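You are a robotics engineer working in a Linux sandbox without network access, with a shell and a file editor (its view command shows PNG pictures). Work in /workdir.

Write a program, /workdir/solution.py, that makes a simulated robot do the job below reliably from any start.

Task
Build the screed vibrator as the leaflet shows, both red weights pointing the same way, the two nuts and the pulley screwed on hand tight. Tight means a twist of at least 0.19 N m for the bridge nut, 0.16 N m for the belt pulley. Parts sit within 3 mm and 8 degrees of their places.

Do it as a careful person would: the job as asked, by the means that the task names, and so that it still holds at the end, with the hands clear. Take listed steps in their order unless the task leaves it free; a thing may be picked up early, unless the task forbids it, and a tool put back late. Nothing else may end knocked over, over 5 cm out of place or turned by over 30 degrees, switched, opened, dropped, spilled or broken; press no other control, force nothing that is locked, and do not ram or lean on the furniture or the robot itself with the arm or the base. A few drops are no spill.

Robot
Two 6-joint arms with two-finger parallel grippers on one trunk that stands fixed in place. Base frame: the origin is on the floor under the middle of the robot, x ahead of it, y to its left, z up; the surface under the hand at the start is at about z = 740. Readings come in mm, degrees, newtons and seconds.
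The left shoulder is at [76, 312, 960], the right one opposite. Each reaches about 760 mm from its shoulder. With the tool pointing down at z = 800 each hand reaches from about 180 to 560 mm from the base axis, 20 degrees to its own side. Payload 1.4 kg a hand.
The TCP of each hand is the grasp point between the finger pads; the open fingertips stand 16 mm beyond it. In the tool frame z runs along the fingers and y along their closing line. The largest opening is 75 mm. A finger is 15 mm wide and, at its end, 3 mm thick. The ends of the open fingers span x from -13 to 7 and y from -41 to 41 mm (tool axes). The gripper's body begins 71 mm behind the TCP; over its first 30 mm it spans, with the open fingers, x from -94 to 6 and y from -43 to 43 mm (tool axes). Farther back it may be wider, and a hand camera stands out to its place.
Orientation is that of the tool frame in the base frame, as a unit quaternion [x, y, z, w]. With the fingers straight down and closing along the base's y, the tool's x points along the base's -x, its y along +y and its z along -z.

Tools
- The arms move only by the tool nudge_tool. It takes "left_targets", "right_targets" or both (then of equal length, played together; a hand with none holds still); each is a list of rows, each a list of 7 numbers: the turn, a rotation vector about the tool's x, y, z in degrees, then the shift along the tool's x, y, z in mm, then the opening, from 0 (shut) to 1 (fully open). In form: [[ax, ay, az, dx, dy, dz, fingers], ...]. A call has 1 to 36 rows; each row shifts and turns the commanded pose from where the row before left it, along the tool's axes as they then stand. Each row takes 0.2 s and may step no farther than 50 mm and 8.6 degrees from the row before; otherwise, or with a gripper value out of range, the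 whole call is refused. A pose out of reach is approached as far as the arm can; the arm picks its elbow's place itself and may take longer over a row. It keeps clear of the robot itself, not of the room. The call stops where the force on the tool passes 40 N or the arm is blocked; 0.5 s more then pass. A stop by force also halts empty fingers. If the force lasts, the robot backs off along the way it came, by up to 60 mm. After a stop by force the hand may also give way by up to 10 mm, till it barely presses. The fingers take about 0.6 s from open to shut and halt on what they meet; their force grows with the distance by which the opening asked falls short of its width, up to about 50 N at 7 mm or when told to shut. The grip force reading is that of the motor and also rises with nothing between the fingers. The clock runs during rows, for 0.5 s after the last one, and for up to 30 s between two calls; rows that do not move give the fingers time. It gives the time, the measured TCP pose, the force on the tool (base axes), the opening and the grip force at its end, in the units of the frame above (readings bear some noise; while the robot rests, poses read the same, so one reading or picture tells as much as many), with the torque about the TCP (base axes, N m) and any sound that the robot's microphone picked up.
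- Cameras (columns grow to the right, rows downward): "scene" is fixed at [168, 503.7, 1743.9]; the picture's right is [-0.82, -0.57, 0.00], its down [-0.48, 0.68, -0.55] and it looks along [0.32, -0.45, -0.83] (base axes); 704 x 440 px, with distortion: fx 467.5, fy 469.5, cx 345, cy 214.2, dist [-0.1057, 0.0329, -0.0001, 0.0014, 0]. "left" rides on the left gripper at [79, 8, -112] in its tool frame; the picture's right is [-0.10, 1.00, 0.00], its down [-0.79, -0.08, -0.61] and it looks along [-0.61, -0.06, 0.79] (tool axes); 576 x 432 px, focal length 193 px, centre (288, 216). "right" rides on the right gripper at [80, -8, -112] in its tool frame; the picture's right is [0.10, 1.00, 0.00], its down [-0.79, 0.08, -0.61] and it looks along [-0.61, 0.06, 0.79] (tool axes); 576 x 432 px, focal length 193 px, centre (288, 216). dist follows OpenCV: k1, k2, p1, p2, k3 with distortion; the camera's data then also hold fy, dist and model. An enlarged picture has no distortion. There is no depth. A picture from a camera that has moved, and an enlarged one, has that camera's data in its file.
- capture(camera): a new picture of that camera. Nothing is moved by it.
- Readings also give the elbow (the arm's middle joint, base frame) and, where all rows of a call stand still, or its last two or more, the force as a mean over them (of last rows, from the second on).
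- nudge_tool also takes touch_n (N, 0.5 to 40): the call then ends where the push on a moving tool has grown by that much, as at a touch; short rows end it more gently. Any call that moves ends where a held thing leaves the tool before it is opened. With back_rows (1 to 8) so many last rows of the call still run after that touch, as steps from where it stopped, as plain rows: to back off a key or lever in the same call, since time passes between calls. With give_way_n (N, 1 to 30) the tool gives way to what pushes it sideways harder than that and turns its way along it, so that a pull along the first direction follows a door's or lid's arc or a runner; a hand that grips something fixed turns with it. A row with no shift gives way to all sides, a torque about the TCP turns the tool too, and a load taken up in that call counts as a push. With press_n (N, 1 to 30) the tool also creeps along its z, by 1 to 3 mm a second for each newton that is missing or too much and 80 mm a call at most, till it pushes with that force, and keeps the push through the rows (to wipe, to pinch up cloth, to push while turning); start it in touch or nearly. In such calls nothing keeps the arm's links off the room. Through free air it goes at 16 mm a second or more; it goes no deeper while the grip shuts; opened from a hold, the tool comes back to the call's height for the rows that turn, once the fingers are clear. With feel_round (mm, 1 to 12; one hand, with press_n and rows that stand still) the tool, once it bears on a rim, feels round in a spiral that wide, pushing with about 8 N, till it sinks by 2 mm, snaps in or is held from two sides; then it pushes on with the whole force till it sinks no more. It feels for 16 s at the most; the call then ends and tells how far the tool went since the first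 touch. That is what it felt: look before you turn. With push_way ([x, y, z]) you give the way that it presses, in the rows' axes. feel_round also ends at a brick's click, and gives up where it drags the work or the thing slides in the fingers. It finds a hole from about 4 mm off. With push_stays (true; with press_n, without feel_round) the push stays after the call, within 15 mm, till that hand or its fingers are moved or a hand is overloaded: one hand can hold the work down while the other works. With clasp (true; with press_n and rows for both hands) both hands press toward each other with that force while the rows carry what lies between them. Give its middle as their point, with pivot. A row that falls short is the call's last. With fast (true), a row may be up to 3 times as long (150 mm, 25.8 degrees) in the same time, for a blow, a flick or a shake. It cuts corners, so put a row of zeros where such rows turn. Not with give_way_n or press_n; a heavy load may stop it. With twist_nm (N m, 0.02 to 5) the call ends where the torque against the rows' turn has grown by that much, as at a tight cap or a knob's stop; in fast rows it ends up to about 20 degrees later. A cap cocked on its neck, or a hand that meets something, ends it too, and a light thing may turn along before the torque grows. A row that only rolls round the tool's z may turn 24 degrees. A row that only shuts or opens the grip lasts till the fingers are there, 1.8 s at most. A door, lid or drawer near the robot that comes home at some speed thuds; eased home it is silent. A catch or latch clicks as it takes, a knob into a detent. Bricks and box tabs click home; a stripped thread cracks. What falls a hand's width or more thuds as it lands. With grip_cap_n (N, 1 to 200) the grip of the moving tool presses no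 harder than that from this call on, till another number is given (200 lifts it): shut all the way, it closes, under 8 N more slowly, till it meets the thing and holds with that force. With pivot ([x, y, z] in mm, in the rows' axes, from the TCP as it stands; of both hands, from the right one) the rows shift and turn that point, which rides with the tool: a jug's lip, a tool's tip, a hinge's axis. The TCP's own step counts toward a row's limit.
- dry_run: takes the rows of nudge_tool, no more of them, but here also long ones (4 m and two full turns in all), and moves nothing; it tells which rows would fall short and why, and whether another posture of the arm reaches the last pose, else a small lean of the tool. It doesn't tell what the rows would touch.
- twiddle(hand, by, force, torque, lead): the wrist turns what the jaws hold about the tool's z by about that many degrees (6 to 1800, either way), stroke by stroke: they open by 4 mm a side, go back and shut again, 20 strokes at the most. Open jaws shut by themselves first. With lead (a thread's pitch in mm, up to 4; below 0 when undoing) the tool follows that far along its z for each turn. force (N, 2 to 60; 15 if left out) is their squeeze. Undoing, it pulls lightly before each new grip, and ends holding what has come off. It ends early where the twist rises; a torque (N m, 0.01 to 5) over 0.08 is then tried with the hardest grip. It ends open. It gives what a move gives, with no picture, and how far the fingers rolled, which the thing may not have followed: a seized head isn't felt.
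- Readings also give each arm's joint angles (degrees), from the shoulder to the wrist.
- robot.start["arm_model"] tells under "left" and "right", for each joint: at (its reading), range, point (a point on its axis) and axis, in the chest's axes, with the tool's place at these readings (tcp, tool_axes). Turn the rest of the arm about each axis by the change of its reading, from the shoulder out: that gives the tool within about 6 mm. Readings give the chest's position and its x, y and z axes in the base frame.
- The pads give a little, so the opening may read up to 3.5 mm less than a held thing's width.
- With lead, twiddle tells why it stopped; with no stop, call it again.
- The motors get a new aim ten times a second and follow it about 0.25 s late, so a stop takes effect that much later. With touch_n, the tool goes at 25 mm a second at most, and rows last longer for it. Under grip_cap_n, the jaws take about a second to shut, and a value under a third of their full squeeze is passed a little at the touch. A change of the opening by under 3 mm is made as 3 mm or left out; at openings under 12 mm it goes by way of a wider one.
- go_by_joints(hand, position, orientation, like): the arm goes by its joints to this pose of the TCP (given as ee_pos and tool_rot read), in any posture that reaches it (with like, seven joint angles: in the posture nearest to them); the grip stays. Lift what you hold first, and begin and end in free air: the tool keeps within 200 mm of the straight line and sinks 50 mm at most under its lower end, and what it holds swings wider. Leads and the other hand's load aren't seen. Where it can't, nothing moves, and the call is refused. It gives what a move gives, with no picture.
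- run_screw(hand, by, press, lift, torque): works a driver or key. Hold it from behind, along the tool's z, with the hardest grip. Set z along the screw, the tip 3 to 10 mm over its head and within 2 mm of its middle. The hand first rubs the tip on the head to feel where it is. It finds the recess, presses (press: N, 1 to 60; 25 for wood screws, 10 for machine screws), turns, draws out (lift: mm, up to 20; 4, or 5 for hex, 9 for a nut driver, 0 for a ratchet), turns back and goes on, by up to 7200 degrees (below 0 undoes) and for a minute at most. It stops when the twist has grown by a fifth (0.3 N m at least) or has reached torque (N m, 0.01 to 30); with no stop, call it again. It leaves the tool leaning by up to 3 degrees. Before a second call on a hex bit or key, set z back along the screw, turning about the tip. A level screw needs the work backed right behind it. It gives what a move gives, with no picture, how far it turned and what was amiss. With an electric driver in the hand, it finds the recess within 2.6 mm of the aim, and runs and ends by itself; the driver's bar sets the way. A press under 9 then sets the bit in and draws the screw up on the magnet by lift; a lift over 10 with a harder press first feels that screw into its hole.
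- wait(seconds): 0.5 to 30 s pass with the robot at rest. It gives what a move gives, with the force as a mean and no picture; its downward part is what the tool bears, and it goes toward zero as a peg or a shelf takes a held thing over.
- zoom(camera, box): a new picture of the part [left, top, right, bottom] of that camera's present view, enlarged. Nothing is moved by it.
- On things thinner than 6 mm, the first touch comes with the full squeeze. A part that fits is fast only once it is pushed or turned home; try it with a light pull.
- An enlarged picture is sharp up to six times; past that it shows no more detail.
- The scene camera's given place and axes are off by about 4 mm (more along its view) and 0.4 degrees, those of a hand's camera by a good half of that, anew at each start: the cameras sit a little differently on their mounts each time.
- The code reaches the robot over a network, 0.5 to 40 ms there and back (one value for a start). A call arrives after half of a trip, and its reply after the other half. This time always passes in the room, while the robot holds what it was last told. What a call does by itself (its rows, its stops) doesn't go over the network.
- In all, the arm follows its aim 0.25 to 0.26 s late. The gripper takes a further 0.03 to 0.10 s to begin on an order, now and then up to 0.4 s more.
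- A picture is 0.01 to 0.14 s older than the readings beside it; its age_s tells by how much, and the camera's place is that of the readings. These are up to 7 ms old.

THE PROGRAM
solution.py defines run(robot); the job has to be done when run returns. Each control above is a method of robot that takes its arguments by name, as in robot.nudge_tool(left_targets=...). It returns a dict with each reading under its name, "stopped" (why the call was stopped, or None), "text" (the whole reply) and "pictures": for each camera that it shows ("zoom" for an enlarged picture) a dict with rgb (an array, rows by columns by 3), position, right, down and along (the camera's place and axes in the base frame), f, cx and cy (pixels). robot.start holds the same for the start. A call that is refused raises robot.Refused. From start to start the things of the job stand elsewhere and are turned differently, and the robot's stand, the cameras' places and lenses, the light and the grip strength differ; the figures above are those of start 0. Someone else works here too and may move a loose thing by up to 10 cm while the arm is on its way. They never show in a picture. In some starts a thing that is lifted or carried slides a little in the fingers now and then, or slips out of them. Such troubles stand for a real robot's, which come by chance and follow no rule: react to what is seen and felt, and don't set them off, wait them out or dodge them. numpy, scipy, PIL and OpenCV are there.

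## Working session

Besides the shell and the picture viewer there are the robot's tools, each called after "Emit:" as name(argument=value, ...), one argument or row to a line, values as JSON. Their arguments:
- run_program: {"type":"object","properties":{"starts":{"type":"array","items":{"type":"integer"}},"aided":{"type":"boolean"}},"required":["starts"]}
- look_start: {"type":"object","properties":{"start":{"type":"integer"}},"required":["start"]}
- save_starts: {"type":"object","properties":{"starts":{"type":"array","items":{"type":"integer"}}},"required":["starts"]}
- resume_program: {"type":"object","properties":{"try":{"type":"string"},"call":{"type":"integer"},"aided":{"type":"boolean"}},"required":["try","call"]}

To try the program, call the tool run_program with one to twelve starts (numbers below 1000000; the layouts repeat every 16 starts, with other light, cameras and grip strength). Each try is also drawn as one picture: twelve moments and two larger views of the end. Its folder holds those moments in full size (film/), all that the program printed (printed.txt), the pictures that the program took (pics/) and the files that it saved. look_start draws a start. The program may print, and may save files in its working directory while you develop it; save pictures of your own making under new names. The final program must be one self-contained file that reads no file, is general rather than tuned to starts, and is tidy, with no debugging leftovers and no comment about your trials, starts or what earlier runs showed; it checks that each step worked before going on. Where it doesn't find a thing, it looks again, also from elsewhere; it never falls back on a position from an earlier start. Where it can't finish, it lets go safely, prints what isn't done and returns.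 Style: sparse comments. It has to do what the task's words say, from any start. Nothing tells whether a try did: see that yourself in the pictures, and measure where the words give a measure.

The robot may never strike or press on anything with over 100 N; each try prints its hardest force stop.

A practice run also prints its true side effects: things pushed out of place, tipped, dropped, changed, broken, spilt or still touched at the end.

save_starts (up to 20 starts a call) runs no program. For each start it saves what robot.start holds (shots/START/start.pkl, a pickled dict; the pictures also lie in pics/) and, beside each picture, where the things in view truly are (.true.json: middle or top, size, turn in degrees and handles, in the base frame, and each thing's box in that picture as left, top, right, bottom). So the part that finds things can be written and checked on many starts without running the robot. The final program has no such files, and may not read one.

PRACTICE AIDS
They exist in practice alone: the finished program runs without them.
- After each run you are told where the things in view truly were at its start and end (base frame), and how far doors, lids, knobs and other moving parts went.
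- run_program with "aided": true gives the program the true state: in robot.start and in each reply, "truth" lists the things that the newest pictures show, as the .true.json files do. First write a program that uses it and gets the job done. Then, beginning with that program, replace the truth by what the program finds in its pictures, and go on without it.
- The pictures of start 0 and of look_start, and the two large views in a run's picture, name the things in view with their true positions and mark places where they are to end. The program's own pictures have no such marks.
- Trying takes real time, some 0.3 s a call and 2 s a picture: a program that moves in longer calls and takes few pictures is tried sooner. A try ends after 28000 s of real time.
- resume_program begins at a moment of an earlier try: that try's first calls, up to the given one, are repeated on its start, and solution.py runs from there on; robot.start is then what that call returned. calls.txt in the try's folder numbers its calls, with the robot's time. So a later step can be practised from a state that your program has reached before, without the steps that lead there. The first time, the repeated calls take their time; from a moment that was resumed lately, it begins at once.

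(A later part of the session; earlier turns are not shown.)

```bash
cd /workdir; cat src/g_plan.py src/h_skills.py
```

```text
# ---------------------------------------------------------------- choosing grips

BEST_RATE = 15.6
STEEPEST_FIT = 36
PRESS_JAWS = 28.0
RELEASE_GAP = 4.5
DRAG_TILTS, DRAG_ROLLS = (-10, 15, 30, 38, 44, 50, 58), (0, -55, 55, -85, 85, -108, 108)


def grip_on(kind, turn, tilt):
    """The tool's pose in the part's axes."""
    R = tool_axes(turn, tilt)
    p = (*kind.grip_at, 0) - R @ PAD
    return frame(R, (*p[:2], kind.tip - (TIP_CORNERS @ R[2]).min()))


def lowest_tip(R):
    heights = TIP_CORNERS @ R[2]
    return TIP_CORNERS[heights < heights.min() + 1].mean(0)


def touching(R, point):
    return frame(R, point - R @ lowest_tip(R))


def hover_over(kind):
    return max(45.0, kind.height - kind.tip + 16)


def screwing_jaws(kind):
    return min(kind.width + 22, FULL_OPENING)


def steps_to(height, start=0.0):
    return tuple(np.linspace(start, height, int((height - start) / 22) + 2))


@dataclass
class Plan:
    score: float
    hand: Hand
    grip: np.ndarray
    gap: float = 0.0         # beside each finger before the grip
    goal: np.ndarray = None
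    action: str = "move"     # move it on the bench, fit it, or drag it
    stroke: float = 0.0      # how far the hand can turn it there


def best_of(plans):
    return max(filter(None, plans), key=lambda plan: plan.score, default=None)


class Planner:
    """Rates hand poses for one part among the things as they lie now."""

    def __init__(self, bench, part, slack=0.0):
        self.bench, self.part, self.kind, self.slack = bench, part, part.kind, slack
        self.others, self.rated = bench.obstacles([part]), {}

    def rate(self, hand, T, opening, rises):
        """Higher is better; None if the hand cannot move along the upright line there."""
        key = hand.name, opening, rises, (T[:3] * (50, 50, 50, 1)).round().astype(int).tobytes()
        if key not in self.rated:
            self.rated[key] = None
            joints = [hand.joints_for(shift(z=rise) @ T) for rise in (rises[0], rises[-1])]
            margin = min(joint_margin(hand.side, q) for q in joints)
            if margin < -self.slack:
                return None
            cloud = apply(T, gripper_cloud(opening))
            room = cloud[ABOVE_TIPS, 2].min() - self.bench.level - 3
            for rise in rises:
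                room = min(room, self.others.clearance(cloud + rise * UP, 14))
                if room < 2.5 - self.slack:
                    return None
            failed = sum(who is hand and abs(q - joints[0]).max() < 14 for who, q in self.bench.failures)
            self.rated[key] = (min(room, 12) - 0.5 * max(0, 7 - room) + 0.3 * min(margin, 12)
                               - 0.02 * abs(joints[0][4:]).sum() - 5 * failed)
        return self.rated[key]

    def turns(self):
        return self.kind.grip_turns or range(0, 360, 10)

    def grips(self, steepest=90):
        own = Obstacles(self.kind.boxes, 0)
        for turn, tilt in product(self.turns(), self.kind.tilts):
            grip = grip_on(self.kind, turn, tilt)
            if tilt <= steepest and own.clearance(apply(grip, BODY_CLOUD)) > 4:
                yield grip, -0.08 * abs(tilt - 20) - 0.3 * max(0, tilt - 29)

    def picking(self, hand, grip, pose):
        """Score and gap beside each finger for taking the part from that pose, or None."""
        rises = (0, 14, max(hover_over(self.kind), self.bench.height_to_clear(pose)))
        for gap, cost in ((7.0, 0), (4.0, 3)):
            score = self.rate(hand, pose @ grip, min(self.kind.width + 2 * gap, FULL_OPENING), rises)
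            if score is not None:
                sight = np.linspace(apply(pose @ grip, hand.eye[:3, 3]) + 18 * UP, apply(pose, (*self.kind.middle, self.kind.height)), 20)
                return score - cost - 0.6 * (8 - max(0, self.others.clearance(sight, 8))), gap
        return None

    def placing(self, hand, grip, goals, rises):
        """Score and goal for the best of the goals, or None."""
        rated = [(self.rate(hand, goal @ grip, self.kind.width + 2 * RELEASE_GAP, rises), goal) for goal in goals]
        return max((r for r in rated if r[0] is not None), key=lambda r: r[0], default=None)

    def starts(self):
        return [Plan(found[0] + merit, hand, grip, gap=found[1]) for hand in self.bench.hands
                for grip, merit in self.grips() if (found := self.picking(hand, grip, self.part.pose))]

    def finishes(self, goals, rises, action="fit"):
        return [Plan(found[0] + merit, hand, grip, goal=found[1], action=action) for hand in self.bench.hands
                for grip, merit in self.grips(STEEPEST_FIT) if (found := self.placing(hand, grip, goals, rises))]

    def standing(self):
        """Finishes that stand the lying shaft up on the bench."""
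        spots = [self.spots([side])[:1] for side in SIDE.values()]
        goals = [frame(rz(yaw), spot) @ inv(LAID_DOWN) for spot in sum(spots, []) for yaw in range(0, 360, 15)]
        return self.finishes(goals, steps_to(62), "move")

    def screwing(self, seat, rises):
        """Finishes from which the hand can turn the part by a long stroke, clockwise."""
        kind, plans = self.kind, []
        for hand, tilt in product(self.bench.hands, (15, 22, 29, 36)):
            headings = bearing_of(seat - shoulder(hand.side)) + np.arange(120, -121, -5)
            tools = [shift(*seat) @ grip_on(kind, heading, tilt) for heading in headings]
            scores = [self.rate(hand, T, screwing_jaws(kind), (0, 15)) for T in tools]
            windows = [(min(first, *scores[i:i + n]) + stroke / 6 - 20, headings[i], stroke)
                       for stroke in range(60, 121, kind.period or 30) for n in [stroke // 5 + 1] for i in range(len(scores) - n + 1)
                       if None not in scores[i:i + n] and (first := self.rate(hand, tools[i], screwing_jaws(kind), rises)) is not None]
            if windows:
                score, heading, stroke = max(windows)
                plans += [Plan(score - 0.15 * abs(tilt - 22), hand, grip_on(kind, turn, tilt), 0, frame(rz(heading - turn), seat),
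                               "fit", stroke) for turn in self.turns()]
        return [plan for plan in plans if plan.stroke == max(p.stroke for p in plans)]

    def from_pose(self, pose, finishes):
        """The best of these finishes that can begin at the pose."""
        best = None
        for plan in sorted(finishes, key=lambda p: -p.score):
            if best and plan.score + BEST_RATE < best.score:
                break
            if found := self.picking(plan.hand, plan.grip, pose):
                best = best_of([best, replace(plan, score=plan.score + found[0], gap=found[1])])
        return best

    def to_pose(self, pose, starts):
        """The best of these starts that can end at the pose on the bench, or at one that looks the same."""
        best, goals = None, [pose @ spin(turn) for turn in range(0, 360, self.kind.period or 10)]
        for plan in sorted(starts, key=lambda p: -p.score):
            if best and plan.score + BEST_RATE < best.score + 1:
                break
            if found := self.placing(plan.hand, plan.grip, goals, (0, hover_over(self.kind))):
                best = best_of([best, replace(plan, score=plan.score + found[0], goal=found[1])])
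        return best

    def spots(self, sides, shun=None):
        """Free places on the bench, those first that suit the arms on these sides."""
        grid = np.array(list(product(range(140, 640, 25), range(-700, 701, 25), [self.bench.level + 10])))
        room = self.others.gaps(grid).min(0) - self.kind.radius
        reach = np.array([np.linalg.norm((grid - shoulder(side))[:, :2], axis=1) for side in sides])
        cost = abs(reach - 370).max(0) + 0.1 * np.linalg.norm(grid - self.part.middle(), axis=1) - 2 * np.minimum(room, 55)
        usable = (room > 18) & self.bench.supports(grid, self.kind.radius + 50)
        if shun is not None:
            usable &= np.linalg.norm(grid - shun, axis=1) > 150 + self.kind.radius
        return [grid[i] - 10 * UP for i in np.argsort(cost) if usable[i]]

    def poses_at(self, spot):
        return [frame(rz(yaw), spot) @ inv(shift(*self.kind.middle)) for yaw in range(0, self.kind.period or 1, 15)]

    def detour(self, starts, finishes):
        """The first leg of a way over the bench, which changes the hand or the part's heading."""
        best = None
        for n, spot in enumerate(self.spots({best_of(plans).hand.side for plans in (starts, finishes)})[:60:2]):
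            for pose in self.poses_at(spot):
                second = self.from_pose(pose, finishes)
                first = second and self.to_pose(pose, starts)
                best = best_of([best, first and replace(first, score=first.score + second.score)])
            if best and n >= 3:
                break
        return best

    def aside(self, starts, shun=None):
        """A way to any free place."""
        for spot in self.spots([best_of(starts).hand.side], shun)[:60:2]:
            if plan := best_of(self.to_pose(pose, starts) for pose in self.poses_at(spot)):
                return plan
        return None

    def clearing(self, shun):
        """Any way of getting the part away from a point."""
        starts = self.starts()
        return starts and self.aside(starts, shun) or self.kind.name != "shaft" and self.dragging()

    def pressing(self, point, height, force, jaws):
        """A hand pose, in place of the grip, with both fingertips on either side of the point."""
        plans = []
        for hand, heading, tilt in product(self.bench.hands, range(0, 360, 10), (13, 20, 27, 34)):
            T = touching(tool_axes(heading, tilt), point)
            score = self.rate(hand, T, jaws, steps_to(height))
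            if score is not None:
                q = hand.joints_for(T)
                margin = joint_margin(hand.side, hand.leaning(q, lowest_tip(T[:3, :3]), -force * UP))
                plans.append(Plan(score - 0.2 * abs(tilt - 18) - 0.1 * abs(q[4]) + min(margin - 3, 0), hand, T))
        return best_of(plans)

    def dragging(self):
        """A straight pull with the shut fingers on top of the part, to a place nearer by or with more room."""
        kind, pose, middle = self.kind, self.part.pose, self.part.middle()
        body, moves = apply(pose, kind.surface), []
        least = min(self.others.clearance(body) - 1, 8)
        for way in np.c_[arc(1, 0, 345, 24), np.zeros(24)]:
            for length in range(10, 141, 10):
                room = self.others.clearance(body + length * way, 45)
                if room < least or not self.bench.supports((middle + length * way)[None], kind.radius + 40)[0]:
                    break
                reach = min(norm((middle + length * way - shoulder(side))[:2]) for side in SIDE.values())
                if length >= 40:
                    moves.append((room - 0.4 * max(0, reach - 590) - 0.4 * max(0, 260 - reach) - 0.08 * length, length, way))
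        for _, length, way in sorted(moves, key=lambda move: -move[0])[:80]:
            plans = []
            for rim, hand, turn, tilt, roll in product((-1, 1), self.bench.hands, (0, -15, 15), DRAG_TILTS, DRAG_ROLLS):
                contact = middle + kind.height / 2 * UP + rim * 0.38 * kind.width * way
                T = touching(tool_axes(bearing_of(middle - shoulder(hand.side)) + turn, tilt, roll), contact)
                scores = (self.rate(hand, shift(*(length * share * way)) @ T, 0, (0, 35)) for share in (0, 1, 0.33, 0.67))
                if len(scores := list(takewhile(lambda score: score is not None, scores))) == 4:
                    plans.append(Plan(min(scores) - 0.1 * abs(tilt - 15) - 2 * rim, hand, inv(pose) @ T, 0,
                                      shift(*(length * way)) @ pose, "drag"))
            if plans:
                return best_of(plans)
        return None


# ---------------------------------------------------------------- taking and moving parts

def twin_near(kind, pose, like):
    """Of the poses in which a thing looks the same, the one turned most like another."""
    turn = bearing_of((inv(pose) @ like)[:, 0])
    return pose @ spin(turn - wrap(turn, kind.period) if kind.period else turn)


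class Handler:
    """Takes parts, sets them down and drags them."""

    def __init__(self, bench, survey):
        self.bench, self.survey = bench, survey

    def sight(self, hand, part, radius):
        """The pose of a loose part in a fresh picture, or None."""
        kind = part.kind
        view = hand.look(part.middle(), max(kind.radius, kind.height / 2) + radius + 5)
        camera, others = hand.camera(view), self.bench.screens(view, [part])
        turns = (0,) if not kind.period else range(0, kind.period, 6) if radius > 20 else (-8, -4, 0, 4, 8)
        lifts = (-12, -6, 0, 6, 12) if radius > 20 else (-5, 0, 5) if radius > 8 else (0,)
        fit = view.locate(kind, inv(camera) @ part.pose, radius, (0.7, 0.7, 6, 9, 9, 6), turns, lifts,
                          max(0.6, kind.radius / 60, radius / 45), others)
        log("sight", kind.name, radius, fit.quality, fit.seen, (camera @ fit.pose)[:3, 3] - part.pose[:3, 3])  #DBG
        keep("sight", view, kind.shape, fit.pose, others)  #DBG
        if fit.quality < kind.sure - 0.1 * (radius < 8) or fit.seen < 0.35:
            return None
        return twin_near(kind, upright(camera @ fit.pose), part.pose)

    def approach(self, hand, part, grip, jaws):
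        """Hovers over a part and brings its pose, its neighbours' and the hand's up to date."""
        bench = self.bench
        hand.fix, hand.jaws = np.eye(4), jaws
        rise = max(hover_over(part.kind), bench.height_to_clear(part.pose))
        bench.travel(hand, hand.joints_for(shift(z=rise) @ part.pose @ grip))
        oriented = norm(part.middle() - bench.base.middle()) < 170 and bench.orient(hand, 0.5)
        seen = self.sight(hand, part, 13)
        if seen is None:
            seen = self.sight(hand, part, 40)
        if seen is None or any(norm((p.pose - seen)[:3, 3]) < 15 for p in bench.parts if p is not part and p.state == "loose"):
            part.state = "lost"
            raise Trouble(f"the {part.kind.name} is not where it was")
        error = (part.pose - seen)[:3, 3]
        error = shift(*error) if not oriented and norm(error) < 15 else shift(z=error[2])
        hand.fix, part.pose = error @ hand.fix, error @ seen
        cloud = apply(part.pose @ grip, gripper_cloud(jaws))
        for other in bench.parts:
            if other is not part and other.state == "loose" and Obstacles(other.boxes(), 0).clearance(cloud) < 14:
                if (seen := self.sight(hand, other, 13)) is not None:
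                    other.pose = shift(z=(other.pose - seen)[2, 3]) @ seen

    def close_in(self, hand, part, grip, low):
        hand.settle(shift(z=hover_over(part.kind)) @ part.pose @ grip, 2.5, 3)
        hand.settle(shift(z=low) @ part.pose @ grip, 1.5, 3)
        seen = self.sight(hand, part, 6)
        if seen is None:
            raise Trouble(f"the {part.kind.name} is not where it was")
        error = shift(*(part.pose - seen)[:3, 3])
        hand.fix, part.pose = error @ hand.fix, error @ seen
        hand.settle(shift(z=low) @ part.pose @ grip, 1.3)

    def take(self, part, plan):
        hand, kind, bench = plan.hand, part.kind, self.bench
        self.approach(hand, part, plan.grip, min(kind.width + 2 * plan.gap, FULL_OPENING))
        if Planner(bench, part, 1.5).rate(hand, part.pose @ plan.grip, hand.jaws, (0, 14, hover_over(kind))) is None:
            raise Trouble(f"there is no room to take the {kind.name}")
        self.close_in(hand, part, plan.grip, np.clip(kind.height - kind.tip + 7, 15, 25))
        goal = part.pose @ plan.grip
        hand.settle(shift(z=3) @ goal, 2.5, 2, 6)
        hand.settle(goal, 1.0, 4)
        log("grip error", *hand.error(goal, PAD))  #DBG
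        if norm(hand.error(goal, PAD)[0]) > 3.5:
            raise Trouble(f"the fingers did not get around the {kind.name}")
        part.grip, part.in_hand = plan.grip, inv(hand.pose()) @ part.pose
        part.in_hand[1, 3] = inv(plan.grip)[1, 3]
        hand.set_jaws(0)
        hand.held, part.state = part, "held"
        hand.slide(shift(z=max(35, bench.height_to_clear(part.pose))), 8)
        self.inspect(hand)

    def inspect(self, hand):
        """Measures how the held part sits in the fingers; tells how far its origin had shifted."""
        part, kind = hand.held, hand.held.kind
        view = hand.look(apply(hand.pose() @ part.in_hand, (*kind.middle, kind.height / 2)), max(kind.radius, kind.height / 2) + 9)
        if not hand.grips(kind):
            raise Trouble(f"the {kind.name} is not in the fingers")
        view.blockers.pop()
        shape, into, others = [*kind.shape, *kind.flanks], inv(hand.eye), self.bench.screens(view)
        fit = view.refine(shape, into @ part.in_hand, (3,) * 6, (9, 7, 5, 4, 3, 2, 1.5, 1, 1), others)
        if fit.quality < kind.sure + 0.1:
            poses, cell = [into @ about(PAD, ry(pivot)) @ part.in_hand for pivot in range(-36, 37, 4)], max(0.5, kind.bulk / 65)
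            wider = view.find(shape, poses, disc(22 * cell, cell) @ into[:3, [0, 2, 1]].T, cell, (3,) * 6, others, 5)
            fit = max(fit, wider, key=lambda f: f.quality - 0.004 * norm(rotvec(part.grip @ hand.eye @ f.pose)[:2]))
        moved = inv(part.in_hand) @ hand.eye @ fit.pose
        keep("held", view, shape, fit.pose, others)  #DBG
        log("held", kind.name, fit.quality, fit.seen, moved[:3, 3], rotvec(moved), hand.opening)  #DBG
        if fit.quality < 0.45:
            raise Trouble(f"the {kind.name} sits askew in the fingers")
        part.in_hand = hand.eye @ fit.pose
        return norm(moved[:3, 3])

    def let_go(self, hand, state):
        part, bench = hand.held, self.bench
        hand.push(part.in_hand[:3, 3], -0.5 * UP)
        obstacles, width = bench.obstacles(), part.kind.width
        gap = next((gap for gap in (10, 7) if obstacles.clearance(apply(hand.pose(), gripper_cloud(width + 2 * gap))) > 2.5), RELEASE_GAP)
        part.pose, part.state, hand.held = hand.pose() @ part.in_hand, state, None
        hand.set_jaws(width + 2 * gap)

    def put_down(self, hand, goal):
        part, bench = hand.held, self.bench
        hand.fix, planned = np.eye(4), part.in_hand
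        bench.travel(hand, hand.joints_for(shift(z=45) @ goal @ inv(part.in_hand)))
        with suppress(Trouble):
            self.inspect(hand)
        if Planner(bench, part, 2.5).placing(hand, inv(part.in_hand), [goal], (0, 18)) is None:
            part.in_hand = planned
        hand.settle(shift(z=18) @ goal @ inv(part.in_hand), 1.5, 4)
        hand.lower(part.in_hand[:3, 3], -UP, 45, 1.5)
        self.let_go(hand, "loose")
        if part.kind is LYING_SHAFT and lean_of(goal) > 45:
            part.kind, part.pose = SHAFT, part.pose @ LAID_DOWN
        part.pose = bench.grounded(upright(part.pose))
        log("put down", part.kind.name, part.pose[:3, 3], bearing_of(part.pose[:, 0]))  #DBG
        hand.slide(shift(z=hover_over(part.kind) + 10), 8)

    def drag(self, part, plan):
        hand, move = plan.hand, plan.goal @ inv(part.pose)
        self.approach(hand, part, plan.grip, 0)
        self.close_in(hand, part, plan.grip, 10)
        tip = lowest_tip(hand.pose()[:3, :3])
        hand.lower(tip, -UP, 20, 1)
        hand.pull(tip, move[:3, 3], 3.5)
        hand.push(tip, 0 * UP)
        part.pose = shift(*(apply(hand.pose(), tip) - apply(part.pose @ plan.grip, tip))[:2]) @ part.pose
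        hand.slide(shift(z=45), 8)
        if (seen := self.sight(hand, part, 40)) is not None:
            part.pose = self.bench.grounded(seen)

    def choose(self, name, finishes_of):
        """The part to move next, and how."""
        bench = self.bench
        planners = [Planner(bench, part) for part in bench.parts if part.kind.name == name and part.state == "loose"]
        finishes = {p: p.standing() if p.kind is LYING_SHAFT else finishes_of(p) for p in planners}
        if not any(finishes.values()):
            raise Trouble(f"no hand can bring the {name} to its place")
        ways = (lambda p: p.from_pose(p.part.pose, finishes[p]),
                lambda p: (starts := p.starts()) and finishes[p] and p.detour(starts, finishes[p]),
                lambda p: name != "shaft" and p.dragging())
        for way in ways:
            if options := [(p.part, plan) for p in planners if (plan := way(p))]:
                return max(options, key=lambda option: option[1].score)
        wanted = planners[0].part
        for part in sorted(bench.parts, key=lambda part: norm(part.middle() - wanted.middle())):
            if part.state == "loose" and part is not wanted and part.kind is not BLOCK and norm(part.middle() - wanted.middle()) < 140:
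                if plan := Planner(bench, part).clearing(wanted.middle()):
                    return part, plan
        if wanted.kind is LYING_SHAFT and (plan := planners[0].dragging()):
            return wanted, plan
        raise Trouble(f"the {name} cannot be reached")

    def fetch(self, name, finishes_of):
        """Takes a part in a grip with which it can be fitted, moving it or others first if need be."""
        for _ in range(6):
            part, plan = self.choose(name, finishes_of)
            log("plan", part.kind.name, part.middle()[:2], plan.hand.name, plan.action, plan.score, "gap", plan.gap, "tilt", 180 - lean_of(plan.grip), "to", plan.goal[:2, 3], plan.stroke)  #DBG
            if plan.action == "drag":
                self.drag(part, plan)
                continue
            self.take(part, plan)
            if plan.action == "fit":
                return plan
            self.put_down(plan.hand, plan.goal)
        raise Trouble(f"the {name} could not be brought within reach")

    def free_hands(self):
        """After trouble: sets down what is still held and lifts the hands clear."""
        bench = self.bench
        for hand in bench.hands:
            if hand.parked:
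                continue
            bench.failures.append((hand, inverse(hand.side, hand.reading)))
            part = hand.held
            if part and not hand.grips(part.kind):
                part.pose, part.state, hand.held = bench.grounded(upright(hand.pose() @ part.in_hand)), "lost", None
            hand.push(PAD, 0 * UP)
            if not hand.held:
                hand.set_jaws(hand.opening + 2 * RELEASE_GAP)
            tips = apply(hand.pose(), PAD)
            hand.slide(shift(z=max(bench.level + 70 - tips[2], bench.height_to_clear(shift(*tips)) + 15)), 8)
            if hand.held:
                self.set_aside(hand)

    def set_aside(self, hand):
        part = hand.held
        for part.in_hand in (part.in_hand, inv(part.grip)):
            if plan := Planner(self.bench, part, 1.5).aside([Plan(0, hand, inv(part.in_hand))]):
                return self.put_down(hand, plan.goal)
        raise Trouble(f"there is no place to put the {part.kind.name} down")
```

```bash
cd /workdir; cat dev/dbg.py dev/full.py; ls runs | tail -30
```

```text
# ======== development only ========
import pickle, os, time, glob, json
np.set_printoptions(precision=2,suppress=True,linewidth=170)
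def draw(view,shape,T,im=None,scale=1.5,others=(),col=None):
    if im is None: im=cv2.resize(view.rgb,None,fx=scale,fy=scale,interpolation=cv2.INTER_CUBIC)
    P,D,_=view.edges(shape,T,others)
    if len(P):
        X=apply(T,P); uv=view.pixels(X); n=(view.pixels(X+.2*D@T[:3,:3].T)-uv)[:,::-1]*(1,-1); n/=np.linalg.norm(n,axis=1)[:,None]+1e-9
        d,w=view.match(uv,n,1.)
        for p,q in zip((uv+.5)*scale-.5,w): cv2.circle(im,tuple(np.round(p*16).astype(int)),14,col or ((0,255,0) if q>.3 else (255,0,255)),-1,cv2.LINE_AA,4)
    return im
T0=time.time(); CALLS=[]; KEPT=[0]
QUIET=set()
def log(*a):
    if a[0] in QUIET: return
    print(f'[{len(CALLS)}]',*[(round(x,2) if isinstance(x,float) else x) for x in a],flush=True)
def keep(name,view,shape,T,others=()):
    KEPT[0]+=1
    os.makedirs('k',exist_ok=True)
    cv2.imwrite(f'k/{len(CALLS):04d}_{name}.jpg',draw(view,shape,T,others=others)[...,::-1],[1,88])
class Rec:
    def __init__(s,robot):
        s.r=robot; s.start=robot.start; s.Refused=robot.Refused; s.truth=robot.start.get('truth')
    def __getattr__(s,n):
        f=getattr(s.r,n)
        def g(**k):
            t=time.time(); r=f(**k)
            d={a:b for a,b in r.items() if a!='pictures'}; d['pictures']={a:{c:x for c,x in b.items() if c!='rgb'} for a,b in r.get('pictures',{}).items()}
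            d['real']=time.time()-t; CALLS.append((n,k,d))
            if r.get('truth'): s.truth=r['truth']
            return r
        return g
def savelog(): pickle.dump(CALLS,open('log.pkl','wb'))
def extra(r): return [l for l in r['text'].split('\n') if not l.startswith(('left_','right_','chest','clock')) and 'joints allow' not in l]
KINDS={'sealed bearing':BEARING,'vibrator shaft':SHAFT,'eccentric weight':WEIGHT,'brass spacer':SPACER,'bearing bridge':BRIDGE,'bridge nut':NUT,'belt pulley':PULLEY,'shaft block':BLOCK}
def from_truth(t):
    k=KINDS[t['name']]
    return Part(k,frame(rz(t['yaw']+(30 if k is NUT else 0)),(*t['centre'][:2],740))@shift(*np.negative(k.middle)))
def seed(b,truth):
    b.parts=[from_truth(t) for t in truth if t['name'] in KINDS]
    if not any(p.kind is BLOCK for p in b.parts): b.parts.append(Part(BLOCK,b.base.pose@shift(80,200)))
def dump(b,name):
    st=dict(ground=b.ground,base=b.base.pose,level=b.level,clutter=b.clutter,parts=[('lying' if p.kind is LYING_SHAFT else p.kind.name,p.pose,p.state,p.in_hand) for p in b.parts],
      sightings=[(h.name,*r) for h,*r in b.sightings],
      hands=[{**{k:v for k,v in h.__dict__.items() if k not in('robot','held','reply')},'held':b.parts.index(h.held) if h.held else None} for h in b.hands])
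    pickle.dump(st,open(f'{name}.pkl','wb')); print(name,len(CALLS),end='; ',flush=True)
def restore(robot,path):
    st=pickle.load(open(path,'rb')); b=Bench.__new__(Bench); b.robot=robot; K={k.name:k for k in KINDS.values()}; K['lying']=LYING_SHAFT
    b.base=Part(BASE,st['base'],'fixture'); b.level=st['level']; b.clutter=st['clutter']
    b.parts=[Part(K[n],p,s,None if i is None else inv(i),i) for n,p,s,i in st['parts']]; b.hands=[]
    for d in st['hands']:
        h=Hand.__new__(Hand); h.__dict__.update(d); h.robot=robot; h.resting=False; h.held=None if d['held'] is None else b.parts[d['held']]; b.hands.append(h)
    b.ground=st.get('ground'); b.failures=[]; b.landmarks=[]
    H={h.name:h for h in b.hands}; b.sightings=[(H[n],*r[:2]) for n,*r in st['sightings']]
    return b
def tr(robot,name,near=(520,50)):
    c=[t for t in robot.truth or [] if t['name']==name]
    if not c: return None
    t=min(c,key=lambda t:norm(np.array(t['centre'])[:2]-near)); return [*t['centre'],t.get('tilt'),t['yaw']]

def keep_mask(name,view,colours,bench,tried):
    im=view.rgb.copy(); w=colours.wood; im[~w]=(im[~w]*.7+np.array((0,30,70))).astype(np.uint8)
    im=cv2.resize(im,None,fx=1.5,fy=1.5)
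    for shape,T in bench.screens(view): draw(view,shape,T,im)
    for uv in tried: cv2.drawMarker(im,tuple((uv*1.5).astype(int)),(255,0,0))
    os.makedirs('k',exist_ok=True); cv2.imwrite(f'k/{len(CALLS):04d}_{name}.jpg',im[...,::-1],[1,85])
def keep_map(sv,name='map'):
    im=np.zeros((*sv.seen.shape,3),np.uint8); im[sv.seen]=(90,90,90); im[sv.bare]=(70,130,170); b=sv.bench
    P=sv.grid.reshape(-1,3)+(b.level+5)*UP
    for boxes,col in ((b.clutter,(0,0,255)),([x for p in [b.base,*b.parts] for x in p.boxes()],(0,255,0))):
        for bx in boxes: im[(Obstacles([bx],0).gaps(P)[0]<0).reshape(sv.seen.shape)]=col
    os.makedirs('k',exist_ok=True); cv2.imwrite(f'k/{name}.png',cv2.resize(im.transpose(1,0,2)[::-1,::-1],None,fx=2,fy=2,interpolation=0))
LOGF=[None]
def log(*a):
    if a[0] in QUIET: return
    line=' '.join([f'[{len(CALLS)} {time.time()-T0:.0f}s]',*[str(round(x,2) if isinstance(x,float) else x) for x in a]])
    if LOGF[0]: LOGF[0].write(line+'\n'); LOGF[0].flush()
    else: print(line,flush=True)
def checkpoint(A):
    n=len(A.done); b=A.bench
    if b.robot is None: return
    pickle.dump([b.parts.index(s.part) if s.part else None for s in A.stages],open(f'c{n}.stages','wb'))
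    dump(b,f'c{n}'); savelog(); log('DONE',n,A.done[-1].name if n else 'survey')
def resume(robot,path,n):
    b=restore(robot,f'{path}/c{n}.pkl'); A=Assembly(b)
    for s,i in zip(A.stages,pickle.load(open(f'{path}/c{n}.stages','rb'))): s.part=None if i is None else b.parts[i]
    A.done=A.stages[:n]; b.landmarks=[s.part for s in A.done if s.kind is BRIDGE]; return A
def run(robot):
    import traceback
    robot=Rec(robot); QUIET.update(['cal','base','yellow','fingers','   try']); LOGF[0]=open('log.txt','w')
    global print
    def print(*a,_p=print,**k):
        _p(*a,**k); log('PRINT',*a)
    A=Assembly(Bench(robot))
    try:
        A.bench.get_bearings(); A.survey.everything(); checkpoint(A)
        A.build()
    except Trouble as t: print('GAVE UP',t)
    except Exception: print(traceback.format_exc()[-900:])
    try: A.leave()
    finally: savelog(); print('time',round(time.time()-T0))
045_start6
045_start8
045_start9
046_start0
046_start3
046_start8
047_start16
047_start17
047_start18
047_start20
047_start21
047_start22
047_start23
047_start24
047_start25
047_start27
047_start29
047_start31
048_start17
048_start19
048_start20
048_start21
048_start26
048_start28
048_start30
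048_start31
048_start32
048_start34
048_start38
048_start41
```

```bash
cd /workdir; cat src/c_vision.py; sed -n '/def touch/,/def turn_back/p' src_047/i_job.py; sed -n '/def right_shaft/,/def turn_back/p' src_047/i_job.py | head -80
```

```text
# ---------------------------------------------------------------- edge fitting

@dataclass
class Fit:
    pose: np.ndarray     # in the camera's frame
    quality: float       # share of the expected edges that are there
    seen: float = 0.0    # share of the unobstructed edges that are in view


def hidden_by(shape, points, eye):
    return np.any([body.hides(points, eye) for body in shape], 0)


def disc(radius, cell, levels=(0,)):
    axis = np.arange(-int(radius / cell), int(radius / cell) + 1) * cell
    grid = np.stack(np.meshgrid(axis, axis, levels), -1).reshape(-1, 3)
    return grid[np.hypot(grid[:, 0], grid[:, 1]) <= radius + cell / 2]


class View:
    """A picture; poses of things are in the camera's frame."""

    def __init__(self, picture):
        self.rgb, self.f = picture["rgb"], picture["f"]
        self.centre = np.array([picture["cx"], picture["cy"]]) - 0.5
        self.size = np.array(self.rgb.shape[1::-1])
        axes = np.array([picture["right"], picture["down"], picture["along"]], float).T
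        self.told = frame(Rotation.from_matrix(axes).as_matrix(), picture["position"])
        self.image = cv2.GaussianBlur(np.sqrt(self.rgb.astype(np.float32) + 8) * 16, (0, 0), 0.8)
        self.blockers, self.joints, self.hand = [], None, None

    def pixels(self, X):
        return self.f * X[..., :2] / np.maximum(X[..., 2:], 1e-3) + self.centre

    def covers(self, X):
        uv = self.pixels(X)
        return (X[..., 2] > 20) & ((uv > 3) & (uv < self.size - 4)).all(-1)

    def meets(self, X, radius):
        """Whether a ball reaches into the picture."""
        ray = np.r_[(np.clip(self.pixels(X), 0, self.size) - self.centre) / self.f, 1]
        return X[2] > -radius and norm(np.cross(X, ray)) < radius * norm(ray)

    def shows(self, X, others=()):
        keep = self.covers(X)
        for shape, T in (*others, *self.blockers):
            keep[keep] = ~hidden_by(shape, apply(inv(T), X[keep]), inv(T)[:3, 3])
        return keep

    def sample(self, uv, image=None):
        uv = uv.astype(np.float32)
        return cv2.remap(self.image if image is None else image, uv[..., 0], uv[..., 1],
                         cv2.INTER_LINEAR, borderMode=cv2.BORDER_REPLICATE)

    def silhouette(self, things, grow=0):
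        mask = np.zeros(self.rgb.shape[:2], np.uint8)
        for shape, T in things:
            for X in (apply(T, body.surface) for body in shape):
                if X[:, 2].min() > 10:
                    cv2.fillConvexPoly(mask, cv2.convexHull(self.pixels(X).round().astype(np.int32)), 1)
        return cv2.dilate(mask, np.ones((2 * grow + 1,) * 2)) > 0

    def edges(self, shape, T, others=()):
        """Visible edge points and directions of a shape, and the share of them that nothing else hides."""
        eye = inv(T)[:3, 3]
        points, ways = (np.vstack(a) for a in zip(*(body.samples(eye) for body in shape)))
        sight = (eye - points) / np.linalg.norm(eye - points, axis=1)[:, None]
        own = ~hidden_by(shape, points, eye) & (abs((sight * ways).sum(1)) < 0.98)
        keep = self.shows(apply(T, points[own]), others)
        return points[own][keep], ways[own][keep], keep.sum() / max(1, own.sum())

    def match(self, uv, normals, sigma):
        """Offset along each normal to the likeliest edge, and its weight."""
        reach = int(2.5 * sigma + 2)
        k = np.arange(-reach, reach + 0.1, 0.5)
        line, along = uv[:, None] + k[:, None] * normals[:, None], normals[:, None, ::-1] * (1, -1)
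        profile = sum(self.sample(line + o * along) for o in (-1.5, 0, 1.5)) / 3
        slope = np.linalg.norm(profile[:, 2:] - profile[:, :-2], axis=2)
        a, b, c = slope[:, :-2], slope[:, 1:-1], slope[:, 2:]
        peak = (b >= a) & (b > c)
        at = np.where(peak, k[2:-2] + 0.25 * (a - c) / np.minimum(a - 2 * b + c, -1e-6), 0)
        weight = peak * b * b / (b * b + 100) * np.exp(-0.5 * (at / sigma) ** 2)
        best = np.arange(len(uv)), weight.argmax(1)
        return at[best], weight[best]

    def refine(self, shape, T, spread, sigmas=(5, 4, 3, 2, 1.5, 1, 1), others=(), prior=None):
        """Fits a pose to the edges; spread is its prior's sigmas (turns, shifts) in the shape's axes."""
        prior, stiffness = T if prior is None else prior, np.diag(1 / np.square(np.array(spread, float)))
        for sigma in sigmas:
            points, ways, seen = self.edges(shape, T, others)
            if len(points) < 12:
                return Fit(T, 0.0)
            X = apply(T, points)
            uv = self.pixels(X)
            normals = (self.pixels(X + 0.2 * ways @ T[:3, :3].T) - uv)[:, ::-1] * (1, -1)
            normals /= np.linalg.norm(normals, axis=1)[:, None] + 1e-9
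            offset, weight = self.match(uv, normals, sigma)
            pull = np.c_[normals, -(normals * X[:, :2]).sum(1) / X[:, 2]] * self.f / X[:, 2:] @ T[:3, :3]
            J, E, x = np.c_[np.radians(np.cross(points, pull)), pull], inv(T) @ prior, np.zeros(6)
            back = stiffness @ np.r_[rotvec(E), E[:3, 3]]
            for _ in range(4):
                w = weight / (1 + ((offset - J @ x) / (0.5 * sigma)) ** 2) / (1 + sigma) ** 2
                x = np.linalg.solve(J.T @ (J * w[:, None]) + stiffness, J.T @ (w * offset) + back)
            T = T @ frame(rot(x[:3]), x[3:])
        return Fit(T, float(np.mean(np.minimum(1, 2 * weight) * (abs(offset - J @ x) < 1))), seen)

    def directions(self, coarse):
        """Edge directions at a coarser scale, as complex numbers with the doubled angle."""
        small = cv2.resize(self.image, None, fx=1 / coarse, fy=1 / coarse, interpolation=cv2.INTER_AREA)
        gx, gy = (cv2.Sobel(small, cv2.CV_32F, *d, scale=0.125) for d in ((1, 0), (0, 1)))
        xx, yy, xy = (gx * gx).sum(2), (gy * gy).sum(2), (gx * gy).sum(2)
        doubled = cv2.GaussianBlur(np.dstack([yy - xx, -2 * xy]) / (xx + yy + 150)[..., None], (0, 0), 0.8)
        return np.pad(doubled[..., 0] + 1j * doubled[..., 1], 1)

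    def scan(self, shape, poses, moves, coarse, others=(), count=3):
        """Tries each of the poses at each of the shifts; gives the best ones."""
        directions, moves, found = self.directions(coarse), np.asarray(moves, np.float32), []
        for T in poses:
            points, ways, _ = self.edges(shape, T, others)
            if len(points) < 12:
                continue
            pick = np.linspace(0, len(points) - 1, min(len(points), 100)).astype(int)
            X = apply(T, points[pick]).astype(np.float32)
            along = (self.pixels(X + 0.2 * ways[pick] @ T[:3, :3].T) - self.pixels(X)) @ (1, 1j)
            scale = np.float32(self.f / coarse) / np.maximum(X[:, 2] + moves[:, 2:], 1)
            u, v = (np.clip((X[:, k] + moves[:, k:k + 1]) * scale + np.float32((self.centre[k] + 0.5) / coarse + 1),
                            0, directions.shape[1 - k] - 1).astype(np.int32) for k in (0, 1))
            score = (directions[v, u] @ np.exp(-2j * np.angle(along)).astype(np.complex64)).real / len(X)
            for _ in range(min(len(moves), count if len(poses) < 4 else 1)):
                best = score.argmax()
                found.append((float(score[best]), shift(*moves[best]) @ T))
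                score[np.linalg.norm(moves - moves[best], axis=1) < 4 * coarse * X[:, 2].mean() / self.f] = -1
        return [T for _, T in sorted(found, key=lambda hit: -hit[0])[:count]]

    def find(self, shape, poses, moves, cell, spread, others=(), count=3):
        """The best fit among the poses and shifts, which lie about a cell apart."""
        coarse = max(1.0, cell * self.f / apply(poses[0], np.vstack([body.surface for body in shape]))[:, 2].mean())
        sigmas = (*np.geomspace(np.clip(1.5 * coarse, 3, 9), 1, 7), 1)
        fits = [self.refine(shape, T, spread, sigmas, others) for T in self.scan(shape, poses, moves, coarse, others, count)]
        return max(fits, key=lambda fit: fit.quality, default=Fit(poses[0], 0.0))

    def locate(self, kind, guess, radius, spread, turns=(0,), lifts=(0,), cell=0.7, others=(), count=3):
        """Finds a thing that stands about like guess, within radius and at one of the turns and lifts."""
        middle = shift(*kind.middle)
        poses = [guess @ middle @ spin(turn) @ inv(middle) for turn in turns]
        return self.find(kind.shape, poses, disc(radius, cell, lifts) @ guess[:3, :3].T, cell, spread, others, count)
    def touch(self, part, force, jaws):
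        """Sets the fingertips on top of a fitted part; gives the hand and the point between them."""
        top = apply(part.pose, part.kind.height * UP)
        rise = max(25, self.bench.height_to_clear(shift(*top)))
        plan = Planner(self.bench, part).pressing(top, rise, force, jaws)
        if plan is None:
            raise Trouble(f"there is no room to press on the {part.kind.name}")
        hand, tip = plan.hand, lowest_tip(plan.grip[:3, :3]) * (1, 0, 1)
        self.hover(hand, plan.grip, jaws, rise)
        self.aim(hand, shift(z=7) @ plan.grip, tip, 1.0)
        hand.lower(tip, -UP, 30, 2)
        return hand, tip

    def press(self, stage, force):
        """Presses a part home with a fingertip on either side of its bore, a little against the weights' pull."""
        hand, tip = self.touch(stage.part, force, PRESS_JAWS)
        way = -UP + (0.12 * self.fitted(WEIGHT)[0].pose[:3, 1] if stage.rides else 0)
        for share in (0.2, 0.45, 0.7, 1.0, 1.0, 0.4, 0):
            hand.push(tip, share * force * way)
            log("press", share * force, apply(inv(self.bench.base.pose) @ hand.pose(), tip), hand.force)  #DBG
        self.back_off(hand)
        return hand

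    def right_shaft(self):
        """The weights tip the shaft in its bearing; a fingertip on its end draws it upright."""
        move, light_side = self.shaft_off_axis(), self.fitted(WEIGHT)[0].pose[:3, 1]
        way = (move + light_side) / norm(move + light_side)
        hand, tip = self.touch(self.fitted(SHAFT)[0], 8, 0)
        hand.push(tip, -8 * UP)
        gone = hand.lower(tip, way, norm(move) + 1, 4)
        log("right shaft", move, gone, hand.force)  #DBG
        for force in (way - 4 * UP, 0 * UP):
            hand.push(tip, force)
        self.back_off(hand)
        return hand

    def watch(self, stage):
        """Brings a hand's camera to a part on the base."""
        point = self.place(stage)[:3, 3]
        for hand in sorted(self.bench.hands, key=lambda h: norm(shoulder(h.side) - point)):
            if (joints := self.bench.viewpoint(hand, point, 0, 15, 0, 130)) is not None:
                self.hover(hand, hand.model(joints), FULL_OPENING, 0)
                return hand
        raise Trouble(f"the {stage.name} cannot be looked at")

    # ---- the steps

    def stack(self, stage):
        if stage.part and stage.part.state == "fitted":
            hand = self.watch(stage)
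        else:
            hand = self.put_on(stage).hand
            self.handler.let_go(hand, "fitted")
            self.back_off(hand)
        presses = 0
        for attempt in range(6):
            self.bench.orient(hand)
            if self.fitted(SHAFT):
                self.sight_shaft(hand)
            short = self.short_of_home(hand, stage)
            if short < 2.3 and lean_of(inv(self.place(stage)) @ stage.part.pose) < 4 and (presses or stage.kind is not BEARING):
                return
            if stage.kind is BRIDGE and short > 6 and attempt % 3 < 2:
                hand = self.right_shaft()
            elif stage.press and presses < 3:
                hand, presses = self.press(stage, stage.press * (1 + 0.12 * presses)), presses + 1
        raise Trouble(f"the {stage.name} does not go home")

    def fit_bridge(self, stage):
        if not self.fitted(BRIDGE):
            self.sight_shaft(self.watch(stage))
            for _ in range(2):
                if norm(self.shaft_off_axis()) > 1.8:
                    hand = self.right_shaft()
                    self.bench.orient(hand)
                    self.sight_shaft(hand)
        self.stack(stage)
        for fixed in (self.stages[1], *(s for s in self.stages if s.rides), stage):
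            fixed.part.pose = self.place(fixed, fixed.part.pose)
        self.bench.landmarks.append(stage.part)

    def turn_back(self, stage, plan):
    def right_shaft(self):
        """The weights tip the shaft in its bearing; a fingertip on its end draws it upright."""
        move, light_side = self.shaft_off_axis(), self.fitted(WEIGHT)[0].pose[:3, 1]
        way = (move + light_side) / norm(move + light_side)
        hand, tip = self.touch(self.fitted(SHAFT)[0], 8, 0)
        hand.push(tip, -8 * UP)
        gone = hand.lower(tip, way, norm(move) + 1, 4)
        log("right shaft", move, gone, hand.force)  #DBG
        for force in (way - 4 * UP, 0 * UP):
            hand.push(tip, force)
        self.back_off(hand)
        return hand

    def watch(self, stage):
        """Brings a hand's camera to a part on the base."""
        point = self.place(stage)[:3, 3]
        for hand in sorted(self.bench.hands, key=lambda h: norm(shoulder(h.side) - point)):
            if (joints := self.bench.viewpoint(hand, point, 0, 15, 0, 130)) is not None:
                self.hover(hand, hand.model(joints), FULL_OPENING, 0)
                return hand
        raise Trouble(f"the {stage.name} cannot be looked at")

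    # ---- the steps

    def stack(self, stage):
        if stage.part and stage.part.state == "fitted":
            hand = self.watch(stage)
        else:
            hand = self.put_on(stage).hand
            self.handler.let_go(hand, "fitted")
            self.back_off(hand)
        presses = 0
        for attempt in range(6):
            self.bench.orient(hand)
            if self.fitted(SHAFT):
                self.sight_shaft(hand)
            short = self.short_of_home(hand, stage)
            if short < 2.3 and lean_of(inv(self.place(stage)) @ stage.part.pose) < 4 and (presses or stage.kind is not BEARING):
                return
            if stage.kind is BRIDGE and short > 6 and attempt % 3 < 2:
                hand = self.right_shaft()
            elif stage.press and presses < 3:
                hand, presses = self.press(stage, stage.press * (1 + 0.12 * presses)), presses + 1
        raise Trouble(f"the {stage.name} does not go home")

    def fit_bridge(self, stage):
        if not self.fitted(BRIDGE):
            self.sight_shaft(self.watch(stage))
            for _ in range(2):
                if norm(self.shaft_off_axis()) > 1.8:
                    hand = self.right_shaft()
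                    self.bench.orient(hand)
                    self.sight_shaft(hand)
        self.stack(stage)
        for fixed in (self.stages[1], *(s for s in self.stages if s.rides), stage):
            fixed.part.pose = self.place(fixed, fixed.part.pose)
        self.bench.landmarks.append(stage.part)

    def turn_back(self, stage, plan):
```

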